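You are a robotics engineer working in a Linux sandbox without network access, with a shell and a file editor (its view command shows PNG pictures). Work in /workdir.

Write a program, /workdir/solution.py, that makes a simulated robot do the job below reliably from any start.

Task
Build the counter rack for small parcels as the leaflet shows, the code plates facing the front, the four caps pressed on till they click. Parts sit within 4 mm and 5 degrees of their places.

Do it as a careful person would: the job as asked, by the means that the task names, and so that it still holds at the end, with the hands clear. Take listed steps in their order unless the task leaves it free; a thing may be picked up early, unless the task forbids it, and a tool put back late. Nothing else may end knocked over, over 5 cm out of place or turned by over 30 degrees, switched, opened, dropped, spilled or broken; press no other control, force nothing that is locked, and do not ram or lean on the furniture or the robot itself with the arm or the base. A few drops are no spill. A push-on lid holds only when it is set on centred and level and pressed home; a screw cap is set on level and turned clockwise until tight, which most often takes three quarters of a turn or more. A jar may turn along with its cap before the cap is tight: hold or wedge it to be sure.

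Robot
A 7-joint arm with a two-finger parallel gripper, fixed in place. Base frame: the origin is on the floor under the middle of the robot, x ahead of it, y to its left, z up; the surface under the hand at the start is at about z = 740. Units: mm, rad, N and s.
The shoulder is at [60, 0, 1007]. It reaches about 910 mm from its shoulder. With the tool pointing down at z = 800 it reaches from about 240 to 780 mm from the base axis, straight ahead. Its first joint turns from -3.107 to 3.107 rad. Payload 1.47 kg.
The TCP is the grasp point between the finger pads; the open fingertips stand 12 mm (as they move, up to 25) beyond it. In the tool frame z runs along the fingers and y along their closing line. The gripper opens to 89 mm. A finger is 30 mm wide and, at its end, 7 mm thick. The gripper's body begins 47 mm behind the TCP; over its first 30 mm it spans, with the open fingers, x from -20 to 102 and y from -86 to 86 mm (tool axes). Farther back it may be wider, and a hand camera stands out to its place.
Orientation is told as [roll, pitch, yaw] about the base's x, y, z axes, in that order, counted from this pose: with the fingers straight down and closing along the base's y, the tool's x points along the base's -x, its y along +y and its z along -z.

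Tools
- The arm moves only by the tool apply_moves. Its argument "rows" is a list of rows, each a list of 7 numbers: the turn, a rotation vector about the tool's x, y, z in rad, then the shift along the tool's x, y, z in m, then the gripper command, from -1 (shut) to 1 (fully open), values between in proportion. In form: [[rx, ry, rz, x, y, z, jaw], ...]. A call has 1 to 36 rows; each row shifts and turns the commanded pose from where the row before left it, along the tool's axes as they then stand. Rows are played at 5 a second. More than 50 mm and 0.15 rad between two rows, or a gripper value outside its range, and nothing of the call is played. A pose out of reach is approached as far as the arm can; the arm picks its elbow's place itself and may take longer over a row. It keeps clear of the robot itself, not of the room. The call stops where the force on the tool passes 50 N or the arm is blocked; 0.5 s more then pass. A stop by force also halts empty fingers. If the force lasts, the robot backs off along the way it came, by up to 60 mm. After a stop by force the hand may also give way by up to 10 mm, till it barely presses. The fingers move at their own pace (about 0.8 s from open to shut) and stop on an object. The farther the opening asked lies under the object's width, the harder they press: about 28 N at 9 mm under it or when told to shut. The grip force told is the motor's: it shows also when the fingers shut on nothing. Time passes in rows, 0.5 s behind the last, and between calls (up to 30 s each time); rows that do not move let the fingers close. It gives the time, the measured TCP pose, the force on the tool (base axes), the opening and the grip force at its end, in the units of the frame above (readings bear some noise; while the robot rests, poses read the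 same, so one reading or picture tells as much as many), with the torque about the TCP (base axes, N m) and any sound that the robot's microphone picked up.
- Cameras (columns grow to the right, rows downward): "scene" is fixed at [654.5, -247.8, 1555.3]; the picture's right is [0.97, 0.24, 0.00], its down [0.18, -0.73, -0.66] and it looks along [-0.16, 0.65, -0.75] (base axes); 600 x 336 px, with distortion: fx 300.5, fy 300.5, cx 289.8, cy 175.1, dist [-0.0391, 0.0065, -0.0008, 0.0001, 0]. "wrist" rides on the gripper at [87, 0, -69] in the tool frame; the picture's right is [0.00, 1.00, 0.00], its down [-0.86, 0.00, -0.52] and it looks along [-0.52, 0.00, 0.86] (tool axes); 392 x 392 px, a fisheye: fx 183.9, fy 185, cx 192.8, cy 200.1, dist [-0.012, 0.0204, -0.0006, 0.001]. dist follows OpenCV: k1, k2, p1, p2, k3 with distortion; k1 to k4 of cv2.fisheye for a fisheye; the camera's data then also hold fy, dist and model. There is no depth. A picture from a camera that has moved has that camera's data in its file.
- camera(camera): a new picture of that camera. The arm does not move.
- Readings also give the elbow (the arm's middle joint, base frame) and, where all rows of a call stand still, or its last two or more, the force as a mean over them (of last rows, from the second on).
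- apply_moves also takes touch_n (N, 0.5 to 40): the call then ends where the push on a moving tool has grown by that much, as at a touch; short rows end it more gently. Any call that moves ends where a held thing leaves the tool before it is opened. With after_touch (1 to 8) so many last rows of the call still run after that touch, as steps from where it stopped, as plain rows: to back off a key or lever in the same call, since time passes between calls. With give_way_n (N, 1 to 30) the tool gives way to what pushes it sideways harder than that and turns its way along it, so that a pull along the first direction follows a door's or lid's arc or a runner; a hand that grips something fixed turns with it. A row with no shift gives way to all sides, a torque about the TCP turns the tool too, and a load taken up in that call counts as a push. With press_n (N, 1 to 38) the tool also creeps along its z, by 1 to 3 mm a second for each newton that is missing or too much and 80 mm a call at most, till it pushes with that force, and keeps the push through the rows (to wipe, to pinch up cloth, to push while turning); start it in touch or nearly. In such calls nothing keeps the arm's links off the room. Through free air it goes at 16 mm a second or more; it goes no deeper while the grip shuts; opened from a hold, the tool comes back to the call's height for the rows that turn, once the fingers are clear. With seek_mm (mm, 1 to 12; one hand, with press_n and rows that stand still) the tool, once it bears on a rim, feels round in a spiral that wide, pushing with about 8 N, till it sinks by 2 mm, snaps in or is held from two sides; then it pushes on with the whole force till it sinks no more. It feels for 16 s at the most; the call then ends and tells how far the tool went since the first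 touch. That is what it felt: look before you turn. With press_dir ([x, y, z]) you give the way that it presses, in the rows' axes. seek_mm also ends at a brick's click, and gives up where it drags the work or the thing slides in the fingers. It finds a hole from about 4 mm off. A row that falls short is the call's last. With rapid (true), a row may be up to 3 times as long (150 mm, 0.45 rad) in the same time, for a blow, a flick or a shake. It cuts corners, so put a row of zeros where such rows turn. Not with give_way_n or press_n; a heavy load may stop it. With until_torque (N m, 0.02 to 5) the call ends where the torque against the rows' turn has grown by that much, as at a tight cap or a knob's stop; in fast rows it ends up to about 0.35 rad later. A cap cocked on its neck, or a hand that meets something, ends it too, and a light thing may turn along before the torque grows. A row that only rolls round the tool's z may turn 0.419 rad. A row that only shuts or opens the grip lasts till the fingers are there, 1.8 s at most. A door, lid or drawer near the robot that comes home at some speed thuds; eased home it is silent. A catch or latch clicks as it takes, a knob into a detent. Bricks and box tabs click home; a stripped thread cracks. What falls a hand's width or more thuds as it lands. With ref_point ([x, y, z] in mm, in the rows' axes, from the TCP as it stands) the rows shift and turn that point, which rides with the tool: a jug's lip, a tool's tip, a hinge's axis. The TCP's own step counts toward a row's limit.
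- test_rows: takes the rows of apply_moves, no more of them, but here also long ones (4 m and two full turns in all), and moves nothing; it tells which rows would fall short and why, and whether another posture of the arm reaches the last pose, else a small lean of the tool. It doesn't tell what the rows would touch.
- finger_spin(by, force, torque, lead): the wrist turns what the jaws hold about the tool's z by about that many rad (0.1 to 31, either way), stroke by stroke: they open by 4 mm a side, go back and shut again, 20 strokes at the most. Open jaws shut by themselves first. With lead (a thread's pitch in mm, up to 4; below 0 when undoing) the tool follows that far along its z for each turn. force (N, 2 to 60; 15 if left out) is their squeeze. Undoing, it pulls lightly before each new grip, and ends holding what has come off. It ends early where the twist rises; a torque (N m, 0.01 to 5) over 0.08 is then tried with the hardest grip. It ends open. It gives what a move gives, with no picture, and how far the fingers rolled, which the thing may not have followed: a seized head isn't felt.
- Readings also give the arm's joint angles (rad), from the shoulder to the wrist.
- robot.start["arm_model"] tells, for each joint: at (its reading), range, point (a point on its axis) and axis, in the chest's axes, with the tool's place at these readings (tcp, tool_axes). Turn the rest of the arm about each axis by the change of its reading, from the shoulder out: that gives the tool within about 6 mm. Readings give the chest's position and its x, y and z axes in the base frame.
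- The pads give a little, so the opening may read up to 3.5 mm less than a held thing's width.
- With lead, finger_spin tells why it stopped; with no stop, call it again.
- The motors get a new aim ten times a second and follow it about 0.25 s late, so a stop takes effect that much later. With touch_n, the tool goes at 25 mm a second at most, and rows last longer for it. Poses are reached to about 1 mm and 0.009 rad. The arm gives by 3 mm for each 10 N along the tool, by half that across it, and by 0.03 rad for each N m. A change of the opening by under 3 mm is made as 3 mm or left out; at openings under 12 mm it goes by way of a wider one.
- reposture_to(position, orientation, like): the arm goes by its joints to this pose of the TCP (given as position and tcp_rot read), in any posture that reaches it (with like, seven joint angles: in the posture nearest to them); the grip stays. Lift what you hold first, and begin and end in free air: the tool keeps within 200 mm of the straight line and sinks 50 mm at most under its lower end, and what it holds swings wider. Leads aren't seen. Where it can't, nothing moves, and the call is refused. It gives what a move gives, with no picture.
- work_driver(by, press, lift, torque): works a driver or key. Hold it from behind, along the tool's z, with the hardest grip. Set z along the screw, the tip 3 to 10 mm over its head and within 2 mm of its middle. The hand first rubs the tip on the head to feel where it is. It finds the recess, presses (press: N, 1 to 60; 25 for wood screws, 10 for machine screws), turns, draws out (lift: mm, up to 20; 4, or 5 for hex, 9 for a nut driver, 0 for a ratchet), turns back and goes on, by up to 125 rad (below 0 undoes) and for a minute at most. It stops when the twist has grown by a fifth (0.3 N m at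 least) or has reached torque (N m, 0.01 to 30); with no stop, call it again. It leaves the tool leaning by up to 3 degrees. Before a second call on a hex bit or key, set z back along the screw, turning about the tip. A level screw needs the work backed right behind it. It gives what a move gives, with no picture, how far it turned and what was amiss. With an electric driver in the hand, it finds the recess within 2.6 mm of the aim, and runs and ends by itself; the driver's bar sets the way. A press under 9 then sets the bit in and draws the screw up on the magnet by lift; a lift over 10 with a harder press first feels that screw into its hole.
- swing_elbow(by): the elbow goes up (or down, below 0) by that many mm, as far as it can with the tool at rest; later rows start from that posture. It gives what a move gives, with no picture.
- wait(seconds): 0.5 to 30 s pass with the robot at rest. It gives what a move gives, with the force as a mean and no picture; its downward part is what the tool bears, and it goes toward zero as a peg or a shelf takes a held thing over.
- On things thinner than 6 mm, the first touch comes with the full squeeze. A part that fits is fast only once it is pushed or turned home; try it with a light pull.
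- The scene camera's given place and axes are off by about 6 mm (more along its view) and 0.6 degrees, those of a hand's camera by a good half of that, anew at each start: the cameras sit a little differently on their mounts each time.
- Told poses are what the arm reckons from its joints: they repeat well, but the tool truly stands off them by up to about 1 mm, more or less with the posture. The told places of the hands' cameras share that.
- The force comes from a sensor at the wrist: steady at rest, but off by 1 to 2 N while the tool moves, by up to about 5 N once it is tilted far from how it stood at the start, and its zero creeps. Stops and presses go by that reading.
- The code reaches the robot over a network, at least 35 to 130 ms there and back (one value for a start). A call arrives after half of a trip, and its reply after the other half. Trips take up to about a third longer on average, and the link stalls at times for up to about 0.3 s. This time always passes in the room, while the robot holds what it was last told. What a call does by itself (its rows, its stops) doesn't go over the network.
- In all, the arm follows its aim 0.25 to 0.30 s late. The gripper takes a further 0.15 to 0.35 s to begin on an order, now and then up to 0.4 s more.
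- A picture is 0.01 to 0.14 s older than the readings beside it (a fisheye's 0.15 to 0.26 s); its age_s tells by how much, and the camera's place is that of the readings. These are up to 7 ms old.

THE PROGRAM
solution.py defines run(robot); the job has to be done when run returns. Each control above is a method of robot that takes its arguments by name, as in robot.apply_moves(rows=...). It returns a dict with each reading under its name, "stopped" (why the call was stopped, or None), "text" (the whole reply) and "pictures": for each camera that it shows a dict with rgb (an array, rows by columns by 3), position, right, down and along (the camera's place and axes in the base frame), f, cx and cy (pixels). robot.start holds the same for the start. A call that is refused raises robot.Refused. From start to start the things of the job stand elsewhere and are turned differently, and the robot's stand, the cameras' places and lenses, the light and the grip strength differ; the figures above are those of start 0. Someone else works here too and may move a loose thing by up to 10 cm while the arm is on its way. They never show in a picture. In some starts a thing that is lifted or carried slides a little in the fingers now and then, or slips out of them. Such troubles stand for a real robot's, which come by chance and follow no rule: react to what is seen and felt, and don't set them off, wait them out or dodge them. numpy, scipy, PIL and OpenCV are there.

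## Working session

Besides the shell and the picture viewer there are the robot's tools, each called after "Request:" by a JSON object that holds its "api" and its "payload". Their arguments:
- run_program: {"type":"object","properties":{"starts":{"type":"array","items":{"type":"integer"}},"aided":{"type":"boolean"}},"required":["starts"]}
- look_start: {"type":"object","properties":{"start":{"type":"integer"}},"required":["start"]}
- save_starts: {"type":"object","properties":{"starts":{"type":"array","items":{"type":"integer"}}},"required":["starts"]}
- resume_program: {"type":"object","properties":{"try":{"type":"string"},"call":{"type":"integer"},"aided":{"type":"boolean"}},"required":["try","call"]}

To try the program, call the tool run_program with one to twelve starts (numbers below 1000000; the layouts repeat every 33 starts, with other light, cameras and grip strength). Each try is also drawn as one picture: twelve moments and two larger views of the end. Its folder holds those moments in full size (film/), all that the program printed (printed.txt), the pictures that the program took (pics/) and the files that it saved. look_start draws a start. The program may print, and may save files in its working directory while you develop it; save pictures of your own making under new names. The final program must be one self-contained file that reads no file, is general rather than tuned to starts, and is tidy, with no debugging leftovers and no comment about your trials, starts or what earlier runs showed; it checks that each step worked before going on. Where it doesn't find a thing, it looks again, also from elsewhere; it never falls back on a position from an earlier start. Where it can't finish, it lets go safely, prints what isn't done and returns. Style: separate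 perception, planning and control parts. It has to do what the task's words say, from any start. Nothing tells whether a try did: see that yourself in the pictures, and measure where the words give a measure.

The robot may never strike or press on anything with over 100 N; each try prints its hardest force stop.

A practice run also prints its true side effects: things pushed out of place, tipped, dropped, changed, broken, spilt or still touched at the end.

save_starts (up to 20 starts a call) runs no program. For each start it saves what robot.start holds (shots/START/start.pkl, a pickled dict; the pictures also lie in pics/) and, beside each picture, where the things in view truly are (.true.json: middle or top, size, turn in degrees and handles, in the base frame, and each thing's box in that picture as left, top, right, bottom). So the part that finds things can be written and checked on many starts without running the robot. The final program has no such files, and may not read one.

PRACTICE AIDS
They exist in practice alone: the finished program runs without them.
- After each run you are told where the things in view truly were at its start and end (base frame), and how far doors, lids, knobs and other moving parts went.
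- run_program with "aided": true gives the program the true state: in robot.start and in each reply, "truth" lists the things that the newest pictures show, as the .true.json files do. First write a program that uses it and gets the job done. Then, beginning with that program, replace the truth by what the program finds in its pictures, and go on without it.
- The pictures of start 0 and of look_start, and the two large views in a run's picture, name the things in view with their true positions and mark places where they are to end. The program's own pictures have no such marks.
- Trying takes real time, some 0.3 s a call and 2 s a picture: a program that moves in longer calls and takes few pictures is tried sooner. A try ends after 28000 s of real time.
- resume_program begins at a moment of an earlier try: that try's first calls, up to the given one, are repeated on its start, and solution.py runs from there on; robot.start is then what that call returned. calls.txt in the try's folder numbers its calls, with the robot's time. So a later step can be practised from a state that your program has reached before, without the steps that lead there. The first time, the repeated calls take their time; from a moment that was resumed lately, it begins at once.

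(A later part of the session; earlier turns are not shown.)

```bash
cd /workdir; cat src/10_* src/20_*
```

```text
"""Builds the counter rack: finds each part in the pictures, picks it up and fits it in its place.

Lengths are in mm, angles in rad, forces in N; a pose is a 4 x 4 matrix.
"""
import copy
import functools
import itertools

import cv2
import numpy as np
from scipy.spatial.transform import Rotation

# ======================================================================================
# Geometry
# ======================================================================================

TABLE_Z = 740.0
X, Y, Z = np.eye(3)
FINGERS_DOWN = np.diag([-1.0, 1.0, -1.0])


def turn(vector):
    return Rotation.from_rotvec(vector).as_matrix()


def turn_vector(rotation):
    return Rotation.from_matrix(rotation).as_rotvec()


def pose(position=(0, 0, 0), rotation=None):
    result = np.eye(4)
    result[:3, 3] = position
    if rotation is not None:
        result[:3, :3] = rotation
    return result


def flat_pose(x, y, z, yaw=0.0):
    return pose((x, y, z), turn(Z * yaw))


def inverse(a):
    return np.linalg.inv(a)


def apply(a, points):
    return np.asarray(points, float) @ a[:3, :3].T + a[:3, 3]


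def shifted(a, shift):
    """The pose moved by a shift in the axes of its parent frame."""
    return pose(a[:3, 3] + shift, a[:3, :3])


def nudged(a, twist):
    """The pose moved by (shift, turn) in its own axes."""
    return a @ pose(twist[:3], turn(twist[3:]))


def twist_between(a, b):
    step = inverse(a) @ b
    return np.r_[step[:3, 3], turn_vector(step[:3, :3])]


def gap(a, b):
    """Distance and angle between two poses."""
    twist = twist_between(a, b)
    return np.linalg.norm(twist[:3]), np.linalg.norm(twist[3:])


def between(a, b, share):
    return nudged(a, twist_between(a, b) * share)


def yaw_of(a):
    return np.arctan2(a[1, 0], a[0, 0])


def lean_of(a):
    return np.arccos(np.clip(a[2, 2], -1, 1))


def unit(vectors):
    return vectors / (np.linalg.norm(vectors, axis=-1, keepdims=True) + 1e-12)


class Shape:
    """A solid made of six-sided blocks, with its edges cut into short pieces.

    `holes` are the middles and outward normals of dark round holes in its upright faces.
    """

    FACES = np.array([(0, 1, 2), (4, 6, 5), (0, 4, 1), (2, 3, 6), (0, 2, 4), (1, 5, 3)])
    EDGES = [(a, a | bit) for a in range(8) for bit in (1, 2, 4) if not a & bit]

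    HOLE_RADIUS = 2.25

    def __init__(self, blocks, piece=6.0, holes=()):
        self.blocks, self.holes = blocks, np.reshape([middle for middle, _ in holes], (-1, 3))
        self.corners = np.array([corners for corners, _ in blocks], float)
        self.colours = np.array([colour for _, colour in blocks], float)
        a, b, c = (self.corners[:, self.FACES[:, i]] for i in range(3))
        self.normals = unit(np.cross(b - a, c - a))
        self.offsets = (self.normals * a).sum(-1)
        self.low = self.corners.min((0, 1))
        self.high = self.corners.max((0, 1))
        middles, spans = [], []
        for corners in self.corners:
            for i, j in self.EDGES:
                span = corners[j] - corners[i]
                count = int(np.ceil(np.linalg.norm(span) / piece - 1e-6))
                middles += [corners[i] + span * (k + 0.5) / count for k in range(count)]
                spans += [span / max(count, 1)] * count
        for middle, normal in holes:
            for outward in (Z, -Z, np.cross(Z, normal), np.cross(normal, Z)):
                middles.append(middle + outward * self.HOLE_RADIUS)
                spans.append(np.cross(outward, normal) * 3)
        _, first = np.unique(np.round(middles, 2) + 0.0, axis=0, return_index=True)
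        first = first[np.linalg.norm(np.array(spans)[first], axis=1) > 2.9]
        self.edge_points, self.edge_spans = np.array(middles)[first], np.array(spans)[first]

    def cast(self, origin, directions):
        """Depth, block and face of the first hit of each ray; the depth of a miss is infinite."""
        count = len(directions)
        depth, block, face = np.full(count, np.inf), np.zeros(count, int), np.zeros(count, int)
        with np.errstate(divide="ignore", invalid="ignore"):
            a, b = (self.low - origin) / directions, (self.high - origin) / directions
            rays = np.flatnonzero(np.maximum(a, b).min(1) >= np.minimum(a, b).max(1).clip(0))
            if len(rays) == 0:
                return depth, block, face
            slope = np.einsum("bfk,rk->fbr", self.normals, directions[rays], optimize=True)
            reach = (self.offsets - self.normals @ origin).T[..., None] / slope
        entries = np.where(slope < 0, reach, -np.inf)
        entry, leave = entries.max(0), np.where(slope >= 0, reach, np.inf).min(0)
        entry[~((entry <= leave) & (entry > 0))] = np.inf
        first, index = entry.argmin(0), np.arange(len(rays))
        depth[rays], block[rays] = entry[first, index], first
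        face[rays] = entries[:, first, index].argmax(0)
        return depth, block, face

    def in_hole(self, points, margin=0.0):
        return (np.linalg.norm(points[:, None] - self.holes, axis=-1) < self.HOLE_RADIUS + margin).any(1)

    def skin(self):
        """Points all over the blocks' faces."""
        points = []
        for corners in self.corners:
            sides = corners[[4, 2, 1]] - corners[0]
            shares = [np.linspace(0, 1, int(length / 7) + 2) for length in np.linalg.norm(sides, axis=1)]
            grid = np.stack(np.meshgrid(*shares), -1).reshape(-1, 3)
            points.append(corners[0] + grid[((grid == 0) | (grid == 1)).any(1)] @ sides)
        return np.concatenate(points)


def block(xs, ys, zs, colour, foot_inset=(0, 0), top_inset=(0, 0)):
    """A box over three ranges (a single number spans both ways), its foot or top drawn in along x and y."""
    xs, ys, zs = ((-r, r) if np.isscalar(r) else sorted(r) for r in (xs, ys, zs))
    insets = (foot_inset, top_inset)
    corners = [(xs[i] + (1 - 2 * i) * insets[k][0], ys[j] + (1 - 2 * j) * insets[k][1], zs[k])
               for i, j, k in itertools.product((0, 1), repeat=3)]
    return [(corners, colour)]


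def bevelled(x, y, height, colour, inset):
    """An upright box whose foot and top are both drawn in."""
    rise = max(inset)
    return (block(x, y, (0, rise), colour, foot_inset=inset) + block(x, y, (rise, height - rise), colour)
            + block(x, y, (height - rise, height), colour, top_inset=inset))


def tube(x, y, inner, wall, zs, colour):
    """Four upright walls round an opening with the given half sizes."""
    (a, b), walls = inner, []
    for side in (-1, 1):
        walls += block((x - a - wall, x + a + wall), (y + side * b, y + side * (b + wall)), zs, colour)
        walls += block((x + side * a, x + side * (a + wall)), (y - b, y + b), zs, colour)
    return walls



# ======================================================================================
# The kit and the hand. Each part has its origin in the middle of its foot, x along the rack,
# y towards the rack's back and z up, as it sits in the finished rack.
# ======================================================================================

TABLE = (92, 106, 86)
LILAC = (118, 116, 128)
RED = (137, 52, 43)
WHITE = (160, 160, 160)
STEEL = (165, 163, 160)
BLUE = (38, 56, 86)
YELLOW = (145, 112, 28)
GREEN = (66, 115, 80)
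PURPLE = (78, 52, 95)
BROWN = (95, 79, 70)
CREAM = (185, 182, 164)
DARK = (54, 55, 55)

POST_X, POST_Y = 125.2, 62.2
CORNERS = list(itertools.product((-1, 1), repeat=2))
DECK, SOCKET_TOP, SLOT_TOP = 16.0, 44.0, 26.5
LOWER_SLOTS, UPPER_SLOTS = (-56.25, 0.0, 56.25), (-38.0, 38.0)
BASE_POCKET_Y, BEAM_POCKET_Y = -74.2, -12.2
POST_LENGTH, COLLAR_TOP = 175.0, 84.0
BEAM_HEIGHT, LEDGE_TOP, POCKET_FLOOR, POCKET_TOP = 26.0, 16.0, 3.0, 13.2
PANEL_DECK, PANEL_HEIGHT = 8.2, 19.0
CAP_DEPTH = 10.0
TRAY_DECK, TRAY_TOP, STAND_DECK, STAND_TOP = 5.0, 14.5, 5.0, 27.5
TRAY_SLOTS = (-80.0, -40.0, 0.0, 40.0, 80.0)
TRAY_POCKETS = ((-52.0, -115.3), (52.0, -115.3))
STAND_SOCKETS = [(26.0 * i, 28.0 * j) for i, j in CORNERS]
MAX_OPENING = 89.0


def base_blocks():
    blocks = block(142, 82, (0, DECK - 0.4), LILAC)
    for i, j in CORNERS:
        blocks += tube(i * POST_X, j * POST_Y, (10.2, 10.2), 2.5, (DECK - 0.4, SOCKET_TOP), LILAC)
    for x in LOWER_SLOTS:
        blocks += tube(x, 0, (3.2, 52.2), 2.4, (DECK - 0.4, SLOT_TOP), LILAC)
    return blocks + tube(0, BASE_POCKET_Y, (33.6, 3.4), 2.0, (DECK - 0.4, 25.8), LILAC)


def sleeve_blocks(height, colour):
    return [b for x in (-POST_X, POST_X) for b in tube(x, 0, (8.9, 8.9), 3.0, (0, height), colour)]


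def beam_blocks(colour):
    """A bar with a sleeve at each end and a ledge for the shelf on its +y side."""
    return (sleeve_blocks(BEAM_HEIGHT, colour) + block(113.3, 5.9, (0.2, BEAM_HEIGHT - 0.2), colour)
            + block(113.3, (5.9, 13), (12.5, LEDGE_TOP - 0.2), colour))


def front_beam_blocks():
    return beam_blocks(RED) + tube(0, BEAM_POCKET_Y, (33.7, 2.95), 2.0, (0.4, POCKET_TOP), LILAC)


def panel_blocks():
    ribs = [b for x in UPPER_SLOTS for b in tube(x, 0, (3.1, 52), 2.6, (PANEL_DECK, PANEL_HEIGHT), LILAC)]
    return block(112.2, 55.3, (0, 3), LILAC, foot_inset=(3, 3)) + block(112.2, 55.3, (3, PANEL_DECK), LILAC) + ribs


def post_blocks():
    return bevelled(8, 8, POST_LENGTH, STEEL, (3, 3)) + block(11, 11, (COLLAR_TOP - 2, COLLAR_TOP), STEEL)


def wire_back_blocks():
    blocks = sleeve_blocks(33.5, BLUE) + block(30, 4, (32, 52), BLUE)
    blocks += block(113.3, 1.7, (3, 6.5), BLUE) + block(110, 0.9, (26.5, 28.3), BLUE)
    for side in (-1, 1):
        blocks += block((30 * side, 112 * side), 1.7, (48.5, 52), BLUE)
        blocks += block((108.5 * side, 112 * side), 1.7, (6.5, 48.5), BLUE)
    for x in range(-100, 101, 20):
        blocks += block((x - 0.9, x + 0.9), 0.9, (6.5, 48.5), BLUE)
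    return blocks


def plate_blocks(colour):
    """A code plate, with its label on the -y face."""
    return bevelled(32, 1.95, 36, colour, (1.8, 0)) + block(26.5, (-2.0, -1.95), (14, 32), WHITE)


def cap_blocks():
    return block(11.5, 11.5, (0, 13.3), DARK) + block(11.5, 11.5, (13.3, 14.5), DARK, top_inset=(1.2, 1.2))


def tray_blocks():
    blocks = block(97.6, (-139.5, 60), (0, TRAY_DECK), BROWN)
    for x in TRAY_SLOTS:
        blocks += tube(x, 0, (3.6, 53.5), 2.2, (TRAY_DECK, TRAY_TOP), BROWN)
    for x, y in TRAY_POCKETS:
        blocks += tube(x, y, (35, 4.2), 2.2, (TRAY_DECK, TRAY_TOP), BROWN)
    return blocks


def stand_blocks():
    blocks = block(46, 48, (0, STAND_DECK), BROWN)
    for x, y in STAND_SOCKETS:
        blocks += tube(x, y, (10.7, 10.7), 3.3, (STAND_DECK, STAND_TOP), BROWN)
    return blocks


def placed_blocks(blocks, places):
    return [(apply(at, corners), colour) for at in places for corners, colour in blocks]


def leaflet_blocks():
    strips = [b for z in range(0, 297, 27) for b in block(210, 1.5, (z, z + 27), CREAM)]
    return placed_blocks(strips, [pose(rotation=turn(X * -0.47))])


class Grip:
    """A place for the fingers: the top of the part there, with y along the closing line."""

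    def __init__(self, x, y, z, across, width, depths):
        self.at = flat_pose(x, y, z, 0 if across is Y else np.pi / 2)
        self.width, self.depths = width, depths


class Kind:
    """A kind of thing: its shape, the turns that leave it the same, and where it can be gripped."""

    def __init__(self, name, blocks, turns=1, grips=(), handles=(), stencil=None, piece=6.0, holes=()):
        self.name, self.shape, self.grips, self.handles = name, Shape(blocks, piece, holes), list(grips), list(handles)
        self.symmetries = [flat_pose(0, 0, 0, 2 * np.pi * k / turns) for k in range(turns)]
        self.stencil = stencil or [b for b in blocks if b[1] == blocks[0][1]]


BEAM_GRIPS = [Grip(x, 0, BEAM_HEIGHT, Y, 11.8, (8.5,)) for x in (0, -25, 25)]
PLATE_GRIPS = [Grip(0, 0, 36, Y, 3.9, (17, 10))]

BASE = Kind("base", base_blocks(), handles=[Grip(x, 0, SLOT_TOP, X, 11.2, (9,)) for x in LOWER_SLOTS])
FRONT_BEAM = Kind("front beam", front_beam_blocks(), 1, BEAM_GRIPS)
REAR_BEAM = Kind("rear beam", beam_blocks(WHITE), 1, BEAM_GRIPS)
PANEL = Kind("shelf panel", panel_blocks(), 2, [Grip(x, 0, PANEL_HEIGHT, X, 11.4, (9,)) for x in UPPER_SLOTS])
POST = Kind("post", post_blocks(), 4, [Grip(0, 0, POST_LENGTH, across, 16, (34,)) for across in (X, Y)],
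            holes=[(side * 8 + Z * z, side) for side in (X, Y, -X, -Y) for z in range(26, 159, 12)])
WIRE_BACK = Kind("wire back", wire_back_blocks(), 2, [Grip(x, 0, 52, Y, 8, (19,)) for x in (0, -15, 15)],
                 [Grip(x, 0, 33.5, Y, 23.8, (22,)) for x in (-POST_X, POST_X)])
DIVIDER = Kind("divider", bevelled(1.5, 50, 46, YELLOW, (0, 3.8)), 2, [Grip(0, y, 46, X, 3.1, (22,)) for y in (0, -20, 20)])
GREEN_PLATE = Kind("green code plate", plate_blocks(GREEN), 1, PLATE_GRIPS)
PURPLE_PLATE = Kind("purple code plate", plate_blocks(PURPLE), 1, PLATE_GRIPS)
CAP = Kind("cap", cap_blocks(), 4, [Grip(0, 0, 14.5, across, 23, (11.5,)) for across in (X, Y)], piece=4.0)

TRAY = Kind("tray", tray_blocks(), stencil=block(97, (-139, -60), (0, 8), BROWN) + block(85, 52, (5, 50), YELLOW))
STAND = Kind("stand", stand_blocks(), 2, stencil=block(46, 48, (0, STAND_TOP), BROWN))
LEAFLET = Kind("leaflet", leaflet_blocks(), piece=12.0,
               stencil=block(208, (0, 30), (0, 1), CREAM) + block(240, (-30, 0), (0, 1), TABLE)
               + block((215, 240), 30, (0, 1), TABLE) + block((-240, -215), 30, (0, 1), TABLE))
HOLDERS = (BASE, LEAFLET, TRAY, STAND)
KIT = {PANEL: 1, FRONT_BEAM: 1, REAR_BEAM: 1, WIRE_BACK: 1, POST: 4, DIVIDER: 5, GREEN_PLATE: 1, PURPLE_PLATE: 1, CAP: 4}
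CONTENTS = {TRAY: [(DIVIDER, flat_pose(x, 0, TRAY_DECK)) for x in TRAY_SLOTS],
            STAND: [(POST, flat_pose(x, y, STAND_DECK)) for x, y in STAND_SOCKETS]}


def fingertip_reach(opening):
    """How far the fingertips stand beyond the TCP."""
    return np.interp(opening, (0, 30, 44, 67, MAX_OPENING), (25, 25, 24, 19.8, 12.5))


@functools.cache
def hand_shape(opening):
    """Fingers, links, body, camera and wrist in the tool frame."""
    tip, inner = fingertip_reach(opening), opening / 2
    blocks = (block(21, 52, (-77, -47), WHITE) + block(38, 54, (-150, -77), WHITE)
              + block(50, 50, (-290, -150), WHITE) + block((-58, -38), 30, (-135, -77), DARK)
              + block((72, 104), 22, (-105, -49), DARK) + block((38, 72), 10, (-135, -85), DARK))
    for side in (-1, 1):
        for near, far, thickness in ((0, 20, 7), (20, 36, 10), (36, 43, 13), (43, 56, 19)):
            blocks += block(15, (side * inner, side * (inner + thickness)), (tip - far, tip - near), DARK)
        blocks += block(18, (side * inner, side * (inner + 34)), (-47, min(tip - 56, -44)), DARK)
        blocks += block(18, (side * 52, side * max(inner + 42, 66)), (-100, -47), DARK)
    return Shape(blocks, piece=8.0)


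class Body:
    """A thing at a pose: in the base frame or, while it is held, in the tool frame."""

    def __init__(self, kind, at, held=False, shape=None, carrier=None):
        self.kind, self.shape, self.pose, self.held, self.carrier = kind, shape or kind.shape, at, held, carrier

    @property
    def middle(self):
        return apply(self.pose, (self.shape.low + self.shape.high) / 2)
```

```bash
cd /workdir; cat src/30_* src/35_*
```

```text
# ======================================================================================
# Perception: cameras and the fit of shapes to the edges in their pictures
# ======================================================================================

CAMERA_MOUNT = pose((86.8, 0.0, -69.3), turn(np.array([-0.4262, -0.4262, 1.5290])))
LUMA = np.array([0.299, 0.587, 0.114], np.float32)
SIDE_SHADE = 0.55
FISHEYE_RADIUS = 190.0
PIXEL_NOISE = 0.5
ARM_SLACK = np.repeat([0.35, 0.0005], 3)
MOUNT_SPREAD = np.repeat([3.5, 0.007], 3)


class View:
    """One picture, with the camera that took it and the hand as it then stood."""

    def __init__(self, picture, opening, mount):
        self.image = picture["rgb"].astype(np.float32)
        self.focus = np.array([picture["f"], picture["fy"]])
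        self.centre = np.array([picture["cx"], picture["cy"]])
        self.distortion = np.array(picture["dist"], float)
        self.fisheye = picture["model"] == "fisheye"
        axes = np.array([picture["right"], picture["down"], picture["along"]]).T
        self.told = pose(picture["position"], Rotation.from_matrix(axes).as_matrix())
        self.tool = self.told @ inverse(CAMERA_MOUNT)
        self.mount = mount
        self.slack = np.zeros(6)
        self.hand = Body(None, np.eye(4), True, hand_shape(round(opening)))

    @property
    def camera(self):
        return nudged(self.told, self.mount + self.slack)

    def place(self, body):
        """The body's pose as the camera has it; what is held shares the slack of the arm."""
        if not body.held:
            return body.pose
        return self.camera @ inverse(nudged(self.told, self.mount)) @ self.tool @ body.pose

    def pixels(self, local):
        """Pixels of points given in the camera's own frame."""
        x, y, z = np.moveaxis(local, -1, 0)
        k = self.distortion
        if self.fisheye:
            radius = np.hypot(x, y) + 1e-9
            angle = np.arctan2(radius, z)
            square = np.minimum(angle, 1.3) ** 2
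            scale = angle * (1 + square * (k[0] + square * (k[1] + square * (k[2] + square * k[3]))))
            u, v = x * scale / radius, y * scale / radius
        else:
            a, b = x / np.maximum(z, 1e-3), y / np.maximum(z, 1e-3)
            square = np.minimum(a * a + b * b, 3.0)
            scale = 1 + square * (k[0] + square * (k[1] + square * k[4]))
            u = a * scale + 2 * k[2] * a * b + k[3] * (square + 2 * a * a)
            v = b * scale + 2 * k[3] * a * b + k[2] * (square + 2 * b * b)
        return np.stack([u, v], -1) * self.focus + self.centre

    def project(self, points):
        return self.pixels(apply(inverse(self.camera), points))

    def shows(self, pixels, margin=3.0):
        size = np.array(self.image.shape[1::-1])
        inside = ((pixels > margin) & (pixels < size - 1 - margin)).all(-1)
        if self.fisheye:
            inside &= np.linalg.norm(pixels - self.centre, axis=-1) < FISHEYE_RADIUS - margin
        return inside

    def sample(self, pixels, image=None):
        """The picture's values at any array of pixels."""
        image = self.image if image is None else image
        flat = pixels.reshape(-1, 2).astype(np.float32)
        count = len(flat)
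        grid = np.resize(flat, (count // 1024 + 1, 1024, 2))
        values = cv2.remap(image, grid, None, cv2.INTER_LINEAR, borderMode=cv2.BORDER_REPLICATE)
        return values.reshape(-1, *image.shape[2:])[:count].reshape(*pixels.shape[:-1], *image.shape[2:])

    def render(self, bodies, points):
        """Depth, expected colour and owner (-1: table) along the lines of sight to the points."""
        eye = self.camera[:3, 3]
        directions = unit(points - eye)
        depth = (TABLE_Z - eye[2]) / np.minimum(directions[:, 2], -1e-3)
        colour, owner = np.tile(np.array(TABLE, float), (len(points), 1)), np.full(len(points), -1)
        for index, body in enumerate(bodies):
            at = self.place(body)
            origin, rays = apply(inverse(at), eye), directions @ at[:3, :3]
            reach, blocks, faces = body.shape.cast(origin, rays)
            hit = reach < depth
            upward = (body.shape.normals[blocks[hit], faces[hit]] @ at[2, :3]).clip(-0.3, 1)
            shade = SIDE_SHADE + (1 - SIDE_SHADE) * upward
            shade[body.shape.in_hole(origin + rays[hit] * reach[hit, None])] *= 0.3
            colour[hit] = body.shape.colours[blocks[hit]] * shade[:, None]
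            depth[hit], owner[hit] = reach[hit], index
        return depth, colour, owner


class Outline:
    """The pieces of a body's edges that a view should show, with the change of colour over each.

    Bright steel mirrors its surroundings, so that the change over its edges is not known and left at zero.
    """

    def __init__(self, view, body, scene):
        self.view, self.body = view, body
        at, eye = view.place(body), view.camera[:3, 3]
        points, spans = body.shape.edge_points, body.shape.edge_spans
        world, along = apply(at, points), spans @ at[:3, :3].T
        length = np.linalg.norm(view.project(world + along / 2) - view.project(world - along / 2), axis=1)
        keep = view.shows(view.project(world)) & (length > 0.8)
        points, spans, world, along, length = (a[keep] for a in (points, spans, world, along, length))
        across = unit(np.cross(along, world - eye))
        distance = np.linalg.norm(world - eye, axis=1)
        bodies = [body] + [b for b in scene if b is not body] + [view.hand]
        sides = [world + across * (distance * angle)[:, None] for angle in (-3e-4, 3e-4, -5e-3, 5e-3)]
        depth, colour, owner = (a.reshape(4, len(points), *a.shape[1:])
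                                for a in view.render(bodies, np.concatenate(sides)))
        keep = ((owner[:2] == 0) & (np.abs(depth[:2] - distance) < 1.0)).any(0)
        keep &= (owner != len(bodies) - 1).all(0)
        shadow = np.where(depth[:2] > distance + 3, 0.8, 1.0)[..., None]
        near, far = colour[:2] * shadow, colour[2:] * shadow
        change = (near[1] - near[0] + far[1] - far[0]) / (near.sum(0) + far.sum(0) + 40) * 2
        mirror = (body.shape.colours == STEEL).all() & ~body.shape.in_hole(points, 0.1)
        change[mirror] = 0
        contrast = np.where(mirror, 0.4, np.linalg.norm(change, axis=1))
        keep &= contrast > 0.2
        self.points, self.spans = points[keep], spans[keep]
        self.across = across[keep] @ at[:3, :3]
        self.change = change[keep]
        self.weight = np.minimum(contrast[keep], 0.7) / 0.7 * np.minimum(length[keep], 6) / 6

    def __len__(self):
        return len(self.points)

    def locate(self):
        """Pixels of the pieces, with their spans and normals in the picture."""
        to_camera = inverse(self.view.camera) @ self.view.place(self.body)
        middle, ahead, aside = (self.view.pixels(apply(to_camera, self.points + step))
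                                for step in (0, self.spans * 0.01, self.across * 0.1))
        span = (ahead - middle) * 100
        normal = unit(span[:, ::-1] * [1, -1])
        return middle, span, normal * np.sign(((aside - middle) * normal).sum(1))[:, None]

    def responses(self, window):
        """How well the picture matches each piece at offsets across it (in half pixels).

        Brightness places an edge sharply; where the two sides differ in hue, the hue tells if it is the right one.
        """
        middle, span, normal = self.locate()
        steps = np.arange(-int(2 * window) - 4, int(2 * window) + 5) / 2
        pixels = (middle[:, None, None] + normal[:, None, None] * steps[:, None, None]
                  + span[:, None, None] * np.array([-0.3, -0.1, 0.1, 0.3])[:, None])
        profile = self.view.sample(pixels).mean(2)
        light = profile @ LUMA
        slope = 1.7 * (light[:, 4:-2] - light[:, 2:-4]) / (light.mean(1, keepdims=True) + 12)
        hue = self.change - self.change.mean(1, keepdims=True)
        tint = np.linalg.norm(hue, axis=1, keepdims=True) + 1e-6
        jump = 2 * (profile[:, 6:] - profile[:, :-6]) / (profile[:, 6:] + profile[:, :-6] + 20)
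        jump = (jump * hue[:, None]).sum(-1) / tint
        by_hue = (jump / (0.4 * tint)).clip(0, 1) * (np.abs(slope) + jump / 4)
        by_light = np.where(self.change.any(1)[:, None], slope * np.sign(self.change @ LUMA)[:, None], np.abs(slope))
        response = by_light + (by_hue - by_light) * ((tint - 0.2) / 0.15).clip(0, 1)
        return steps[3:-3], response * self.view.shows(pixels[:, 3:-3, 0], 0), middle, normal

    def match(self, window):
        """Finds the picture's edge next to each piece."""
        steps, response, middle, self.normal = self.responses(window)
        before, here, after = response[:, :-2], response[:, 1:-1], response[:, 2:]
        peaks = np.where((here >= before) & (here > after), here.clip(0, None), 0)
        best = (np.sqrt(peaks) * np.exp(-0.7 * (steps[1:-1] / window) ** 2)).argmax(1)
        rows = np.arange(len(self))
        a, b, c = before[rows, best], here[rows, best], after[rows, best]
        self.offset = steps[1:-1][best] + (0.25 * (c - a) / np.maximum(2 * b - a - c, 1e-6)).clip(-0.3, 0.3)
        self.strength = ((peaks[rows, best] - 0.03) / 0.1).clip(0, 1)
        self.found = middle + self.normal * self.offset[:, None]

    def linearise(self):
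        """Misses in pixels, and their slopes for a twist of the body and of the camera."""
        to_camera = inverse(self.view.camera) @ self.view.place(self.body)
        local = apply(to_camera, self.points)
        here = self.view.pixels(local)
        slope = np.stack([((self.view.pixels(local + axis * 0.01) - here) * self.normal).sum(1)
                          for axis in np.eye(3)], 1) * 100
        own = slope @ to_camera[:3, :3]
        return (((here - self.found) * self.normal).sum(1), np.c_[own, np.cross(self.points, own)],
                -np.c_[slope, np.cross(local, slope)])

    def agreement(self):
        """Weight of the pieces that lie on an edge of the picture, and of all pieces."""
        self.match(1.5)
        return (self.weight * self.strength * np.exp(-(self.offset / 0.9) ** 4)).sum(), self.weight.sum()

class Freedom:
    """How far some bodies, as one, may be from where they are thought to be: six spreads about a pivot in the first."""

    def __init__(self, bodies, spread, pivot=np.eye(4)):
        self.bodies, self.spread = bodies, np.array(spread, float)
        self.frame, self.twist = bodies[0].pose @ pivot, np.zeros(6)
        self.pivots = {body: inverse(body.pose) @ self.frame for body in bodies}

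    def chain(self, body):
        """The matrix that turns a twist at the pivot into a twist of that body."""
        rotation, position = self.pivots[body][:3, :3], self.pivots[body][:3, 3]
        return np.block([[rotation, np.cross(position, rotation.T).T], [0 * rotation, rotation]])

    def move(self, step):
        self.twist = self.twist + step
        for body, pivot in self.pivots.items():
            body.pose = nudged(self.frame, self.twist) @ inverse(pivot)

    def outlines(self, view, scene):
        scene = self.bodies + [body for body in scene if body not in self.pivots]
        return [outline for outline in (Outline(view, body, scene) for body in self.bodies) if len(outline)]


def sweep(views, scene, freedom):
    """Tries a grid of poses over the body's freest axes and keeps the one that meets most edges."""
    window, tables, slopes, weights = 16, [], [], []
    for view in views:
        for outline in freedom.outlines(view, scene):
            outline.match(1.5)
            slopes.append(outline.linearise()[1] @ freedom.chain(outline.body))
            tables.append((outline.responses(window)[1] / 0.12).clip(0, 1))
            weights.append(outline.weight)
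    if not tables:
        return
    table, slope, weight = (np.concatenate(a).astype(np.float32) for a in (tables, slopes, weights))
    motion = np.sqrt(weight @ slope ** 2 / weight.sum()) * 2.5 * freedom.spread
    finest = max(9, int(np.cbrt(1e7 / len(table)) / 2))
    counts = np.where(motion >= np.sort(motion)[-3], np.minimum(np.floor(motion / 0.6), finest), 0).astype(int)
    shares = np.stack(np.meshgrid(*(np.arange(-n, n + 1) / max(n, 1) for n in counts)), -1).reshape(-1, 6)
    twists = (shares * 2.5 * freedom.spread).astype(np.float32)
    blur = max(0.8, 0.9 * (motion / np.maximum(counts, 1))[counts > 0].max(initial=0))
    table = cv2.GaussianBlur(table * weight[:, None], (0, 0), blur, sigmaY=0.01)
    table[:, [0, -1]] = 0
    columns = np.rint(2 * twists @ slope.T + table.shape[1] // 2).astype(np.int32).clip(0, table.shape[1] - 1)
    scores = table[np.arange(len(table)), columns].sum(1)
    freedom.move(twists[(scores - 0.2 * (shares ** 2).sum(1)).argmax()])


def fit(views, scene, freedoms, mount_spread=1e-6, windows=(3.0, 2.0, 1.5)):
    """Moves the bodies, and the camera within its slack, until their edges lie on the pictures' edges.

    Returns, for each freedom, the share of its edges that the pictures confirm.
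    """
    first_view = 6 * len(freedoms)
    spread = np.concatenate([f.spread for f in freedoms] + [ARM_SLACK] * len(views) + [np.zeros(6) + mount_spread])
    mount, start = views[0].mount, views[0].mount.copy()
    for window in windows:
        outlines = [(i, k, outline) for i, freedom in enumerate(freedoms) for k, view in enumerate(views)
                    for outline in freedom.outlines(view, scene)]
        for _ in range(3):
            state = np.concatenate([f.twist for f in freedoms] + [v.slack for v in views] + [mount - start])
            normal, pull = np.eye(len(spread)), -state / spread
            for i, k, outline in outlines:
                outline.match(window)
                miss, by_body, by_camera = outline.linearise()
                slope = np.c_[by_body @ freedoms[i].chain(outline.body), by_camera * (not outline.body.held), by_camera]
                index = np.r_[6 * i:6 * i + 6, first_view + 6 * k:first_view + 6 * k + 6, -6:0]
                slope *= spread[index]
                weight = outline.weight * outline.strength / (1 + (miss / (0.35 * window)) ** 2) ** 2 / PIXEL_NOISE ** 2
                normal[np.ix_(index, index)] += slope.T @ (slope * weight[:, None])
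                pull[index] -= slope.T @ (miss * weight)
            steps = (np.linalg.solve(normal, pull) * spread).reshape(-1, 6)
            for freedom, step in zip(freedoms, steps):
                freedom.move(step)
            for view, step in zip(views, steps[len(freedoms):]):
                view.slack += step
            mount += steps[-1]
    evidence = np.zeros((len(freedoms), 2))
    for i, _, outline in outlines:
        evidence[i] += outline.agreement()
    for view in views:
        view.slack = np.zeros(6)
    return evidence[:, 0] / (evidence[:, 1] + 2)


def refine(views, scene, bodies, spread, pivot=np.eye(4)):
    """Fits some bodies, as one, from some way off; returns the share of their edges that the pictures confirm."""
    freedom = Freedom(bodies, spread, pivot)
    sweep(views, scene, freedom)
    return fit(views, scene, [freedom])[0]


def calibrate(views, scene, body):
    """Finds how the camera sits on its mount from views of one body on the table."""
    others = [other for other in scene if other is not body]
    for view in views:
        seen = Body(body.kind, body.pose)
        if refine([view], others, [seen], (6, 6, 4, 0.007, 0.007, 0.015)) > 0.4:
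            view.slack = twist_between(view.told, body.pose @ inverse(seen.pose) @ view.camera) - view.mount
    fit(views, scene, [Freedom([body], (10, 10, 0.1, 1e-4, 1e-4, 0.03))], MOUNT_SPREAD, (3.0, 2.0, 1.5, 1.5))


def colour_miss(view, scene, body):
    """How far the picture's colours over a body are from the body's own, whatever the brightness."""
    points = apply(body.pose, body.shape.skin)
    _, expected, owner = view.render([body, *scene, view.hand], points)
    ratio = np.log((view.sample(view.project(points)) + 15) / (expected + 15))[owner == 0]
    return np.abs(ratio - np.median(ratio)).mean() if len(ratio) else np.inf
```

```bash
cd /workdir; cat src/40_* src/45_*
```

```text
# ======================================================================================
# Perception: the search for things on the table by their colour and outline
# ======================================================================================

PALETTE = (TABLE, LILAC, WHITE, RED, BLUE, YELLOW, GREEN, PURPLE, BROWN, CREAM, DARK)
MAP_CORNER, MAP_SIZE = np.array([-150.0, -750.0]), np.array([1200.0, 1800.0])


def colour_shares(image):
    """How much each pixel looks like each colour of the palette, with the table as the grey card."""
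    green = (image[..., 1] > 1.1 * image[..., ::2].max(-1)) & (image[..., 1] > 45)
    if green.sum() > 2000:
        image = image * np.array(TABLE, np.float32) / np.median(image[green], axis=0)
    palette = np.array(PALETTE, np.float32)
    square, along = (image ** 2).sum(-1, keepdims=True), image @ palette.T
    darkest = np.where([colour in (RED, BLUE, YELLOW, BROWN, DARK) for colour in PALETTE], 0.45, 0.7)
    scale = np.clip(along / (palette ** 2).sum(1), darkest.astype(np.float32), 1.25)
    miss = (square - 2 * scale * along + scale ** 2 * (palette ** 2).sum(1)) / (square + 900)
    likeness = (1 + miss / 0.05 ** 2) ** -3
    return likeness / (likeness.sum(-1, keepdims=True) + 1e-3)


class TopMap:
    """Several views laid out as the table seen from above."""

    CELL = 4.0

    def __init__(self, views, table=None):
        self.views = views
        columns, rows = (np.arange(0, size, self.CELL) for size in MAP_SIZE)
        self.grid = np.stack(np.meshgrid(columns, rows, [0.0]), -1)[:, :, 0] + np.r_[MAP_CORNER, 0]
        self.shares = [colour_shares(view.image) for view in views]
        self.weights = [self.weight_of(view) for view in views]
        self.table = self.find_table() if table is None else table

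    def weight_of(self, view):
        points = self.grid[::3, ::3] + Z * (TABLE_Z + 15)
        hidden = view.render([view.hand], points.reshape(-1, 3))[2].reshape(points.shape[:2]) >= 0
        clear = cv2.erode((view.shows(view.project(points)) & ~hidden).astype(np.float32), np.ones((3, 3)))
        weight = clear * (400 / np.linalg.norm(points - view.camera[:3, 3], axis=-1)) ** 4
        return cv2.resize(weight.astype(np.float32), self.grid.shape[1::-1])

    def layer(self, colour, heights):
        """The share of a colour over each cell, as a mean over the heights and the views."""
        total = np.zeros(self.grid.shape[:2], np.float32)
        for view, shares, weight in zip(self.views, self.shares, self.weights):
            image, seen = shares[..., PALETTE.index(WHITE if colour == STEEL else colour)].copy(), weight > 0
            for height in heights:
                total[seen] += weight[seen] * view.sample(view.project(self.grid[seen] + Z * height), image)
        return total / (len(heights) * (sum(self.weights) + 0.01))

    def find_table(self):
        green = cv2.morphologyEx((self.layer(TABLE, [TABLE_Z]) > 0.5).astype(np.uint8), cv2.MORPH_OPEN, np.ones((3, 3)))
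        _, labels, stats, _ = cv2.connectedComponentsWithStats(cv2.dilate(green, np.ones((9, 9))))
        table = np.zeros_like(green)
        if len(stats) > 1:
            cells = cv2.findNonZero(green * (labels == 1 + stats[1:, cv2.CC_STAT_AREA].argmax()))
            cv2.fillConvexPoly(table, cv2.boxPoints(cv2.minAreaRect(cells)).astype(np.int32), 1)
        return table

    def footprint(self, corners, origin, size):
        """The share of each cell that lies under the blocks, in a grid of that origin and size."""
        fine = np.zeros(4 * np.array(size), np.uint8)
        for points in corners:
            pixels = np.rint((points[:, :2] - origin) * 4 / self.CELL + 1.5).astype(np.int32)
            cv2.fillConvexPoly(fine, cv2.convexHull(pixels), 1)
        return cv2.resize(fine.astype(np.float32), size[::-1], interpolation=cv2.INTER_AREA)

    def kernel(self, corners, rim):
        """Positive on the blocks' footprint and negative on a rim round it."""
        half = int(np.linalg.norm(corners[..., :2], axis=-1).max() / self.CELL) + 5
        inside = self.footprint(corners, -half * self.CELL, (2 * half + 1,) * 2)
        ring = cv2.dilate(inside, np.ones((9, 9))) - cv2.dilate(inside, np.ones((3, 3)))
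        return inside / inside.sum() - rim * ring / ring.sum()

    def candidates(self, kind, rest, count, taken):
        """The likeliest (score, pose) of a thing that lies as in `rest`, away from the bodies in `taken`."""
        free = self.table.astype(np.float32)
        for body in taken:
            free *= 1 - self.footprint(apply(body.pose, body.shape.corners), MAP_CORNER, free.shape)
        colours = sorted({colour for _, colour in kind.stencil})
        groups = [apply(rest, [corners for corners, own in kind.stencil if own == colour]) for colour in colours]
        radius = max(np.linalg.norm(corners[..., :2], axis=-1).max() for corners in groups)
        yaws = np.arange(0, 2 * np.pi if len(colours) > 1 else np.pi, min(0.26, 8 / radius))
        scores = np.zeros((len(yaws), *free.shape), np.float32)
        for colour, corners in zip(colours, groups):
            low, high = corners[..., 2].min(), corners[..., 2].max()
            layer = self.layer(colour, low + (high - low) * np.array([0.15, 0.5, 0.85])) * free / len(colours)
            for score, yaw in zip(scores, yaws):
                kernel = self.kernel(corners @ turn(Z * yaw).T, rim=len(colours) == 1)
                score += cv2.filter2D(layer, -1, kernel, borderType=cv2.BORDER_CONSTANT)
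        best, found = scores.max(0), []
        while len(found) < count and best.max() > 0.1:
            row, column = np.unravel_index(best.argmax(), best.shape)
            x, y, _ = self.grid[row, column]
            found.append((best[row, column], flat_pose(x, y, 0, yaws[scores[:, row, column].argmax()]) @ rest))
            cv2.circle(best, (int(column), int(row)), int(np.clip(0.3 * radius, 20, 40) / self.CELL), 0, -1)
        return found


# ======================================================================================
# Perception: where everything is
# ======================================================================================

ON_TABLE = flat_pose(0, 0, TABLE_Z)
HALF_TURN = flat_pose(0, 0, 0, np.pi)
STANDING = (1.5, 1.5, 0.5, 0.001, 0.001, 0.008)
SETTLED = (0.3, 0.3, 0.3, 0.001, 0.001, 0.002)
SEATED = (1.0, 1.0, 0.7, 0.008, 0.008, 0.008)
IN_SLOT = (1.5, 1.5, 0.4, 0.015, 0.015, 0.015)
GRIPPED = (0.8, 0.3, 0.8, 0.003, 0.005, 0.003)
SLID = (3.0, 0.3, 3.0, 0.003, 0.05, 0.003)
GOOD_SHARE = 0.45


def rough(kind):
    """The spread of a thing on the table that is known only from afar."""
    if kind is PANEL:
        return 4.0, 4.0, 5.0, 0.06, 0.06, 0.025
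    return 4.0, 4.0, 0.2, 0.001, 0.001, np.clip(5 / np.linalg.norm(kind.shape.high[:2]), 0.025, 0.3)


def nearest_views(views, body, count=2):
    """The views that show the body largest."""
    def size(view):
        points = apply(body.pose, body.shape.edge_points[::5])
        seen = view.shows(view.project(points)) & (view.render([view.hand], points)[2] < 0)
        return seen.mean() / np.linalg.norm(body.middle - view.camera[:3, 3])
    return sorted(views, key=size, reverse=True)[:count]


def refine_held(view, scene, part, pivot):
    """Fits the held part where it was, unless the picture clearly shows that it slid; returns its share."""
    fits, before = [], part.pose
    for spread, handicap in ((GRIPPED, 0.0), (SLID, 0.07)):
        part.pose = before
        share = refine([view], scene, [part], spread, pivot)
        fits.append((share - handicap, share, part.pose))
    _, share, part.pose = max(fits, key=lambda entry: entry[0])
    return share


class Scene:
    """The bodies on the table, as far as the pictures have shown them."""

    def __init__(self):
        self.bodies, self.table = [], None

    def of(self, kind):
        return [body for body in self.bodies if body.kind is kind]

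    def without(self, *bodies):
        return [body for body in self.bodies if body not in bodies]

    def load(self, carrier):
        return [body for body in self.bodies if body.carrier is carrier]

    def loose(self):
        """The parts that lie on their own."""
        return [body for body in self.load(None) if body.kind in KIT and not body.held]

    def move(self, body, at):
        """Puts a body, with all that it carries, at a pose."""
        for part in self.load(body):
            part.pose = at @ inverse(body.pose) @ part.pose
        body.pose = at

    def track(self, views, body, spread):
        """Fits a body with its load near where it was; returns whether the pictures show it there."""
        before = body.pose
        confirmed = refine(views, self.bodies, [body] + self.load(body), spread) >= GOOD_SHARE
        if not confirmed:
            self.move(body, before)
        return confirmed

    def judge(self, views, kind, at):
        """The share and the bodies of a thing, with what it comes with, fitted near that pose."""
        body = Body(kind, at)
        bodies = [body] + [Body(part, at @ place, carrier=body) for part, place in CONTENTS.get(kind, [])]
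        views = nearest_views(views, body)
        if kind is PANEL:
            refine(views, self.bodies, bodies, rough(kind))
        return refine(views, self.bodies, bodies, rough(kind)), bodies

    def find(self, top, kind, wanted=1):
        """Adds up to so many things of a kind from the map; returns how many it found."""
        rest = shifted(ON_TABLE, Z * 10) if kind is PANEL else ON_TABLE
        turns = {BASE: (0, np.pi), FRONT_BEAM: (0, np.pi), REAR_BEAM: (0, np.pi), STAND: (0, np.pi / 2)}.get(kind, (0,))
        judged, found = [], []
        for score, start in top.candidates(kind, rest, 2 * wanted + 1, self.bodies):
            for angle in turns:
                share, bodies = self.judge(top.views, kind, start @ flat_pose(0, 0, 0, angle))
                judged.append((share + score, share, bodies))
            if wanted == 1 and max(entry[1] for entry in judged) > 0.6:
                break
        for _, share, bodies in sorted(judged, key=lambda entry: -entry[0]):
            if share > 0.35 and len(found) < wanted and all(gap(bodies[0].pose, at)[0] > 20 for at in found):
                found.append(bodies[0].pose)
                self.bodies += bodies
        return len(found)

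    def find_again(self, top, body):
        """Finds a known holder with its load, where it was or where it has been moved; returns whether it did."""
        before = body.pose
        starts = [min((at @ flat_pose(0, 0, 0, k * np.pi / 2) for k in range(4)), key=lambda at: gap(at, before)[1])
                  for _, at in top.candidates(body.kind, ON_TABLE, 3, self.without(body, *self.load(body)))]
        for start in [before] + starts:
            self.move(body, start)
            if self.track(nearest_views(top.views, body), body, rough(body.kind)):
                return True
        self.move(body, before)
        return False

    def find_holders(self, top):
        """Finds the base, the leaflet, the tray and the stand; returns the kinds that were not seen."""
        self.bodies = self.without(*self.loose())
        return [kind for kind in HOLDERS
                if not (self.find_again(top, self.of(kind)[0]) if self.of(kind) else self.find(top, kind))]

    def find_parts(self, top):
        """Finds the parts that are neither in a holder nor in the hand."""
        self.bodies = self.without(*self.loose())
        for kind, count in KIT.items():
            if len(self.of(kind)) < count:
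                self.find(top, kind, count - len(self.of(kind)))

    def read_plates(self, view, tray):
        """Adds the plates in the tray's pockets, each with the colour and the facing that the picture shows."""
        plates = []
        for x, y in TRAY_POCKETS:
            options = [Body(kind, tray.pose @ flat_pose(x, y, TRAY_DECK, yaw), carrier=tray)
                       for kind in (GREEN_PLATE, PURPLE_PLATE) for yaw in (0, np.pi)]
            plates.append(min(options, key=lambda plate: colour_miss(view, self.bodies, plate)))
        if plates[0].kind is not plates[1].kind:
            self.bodies += plates
        return plates[0].kind is not plates[1].kind
```

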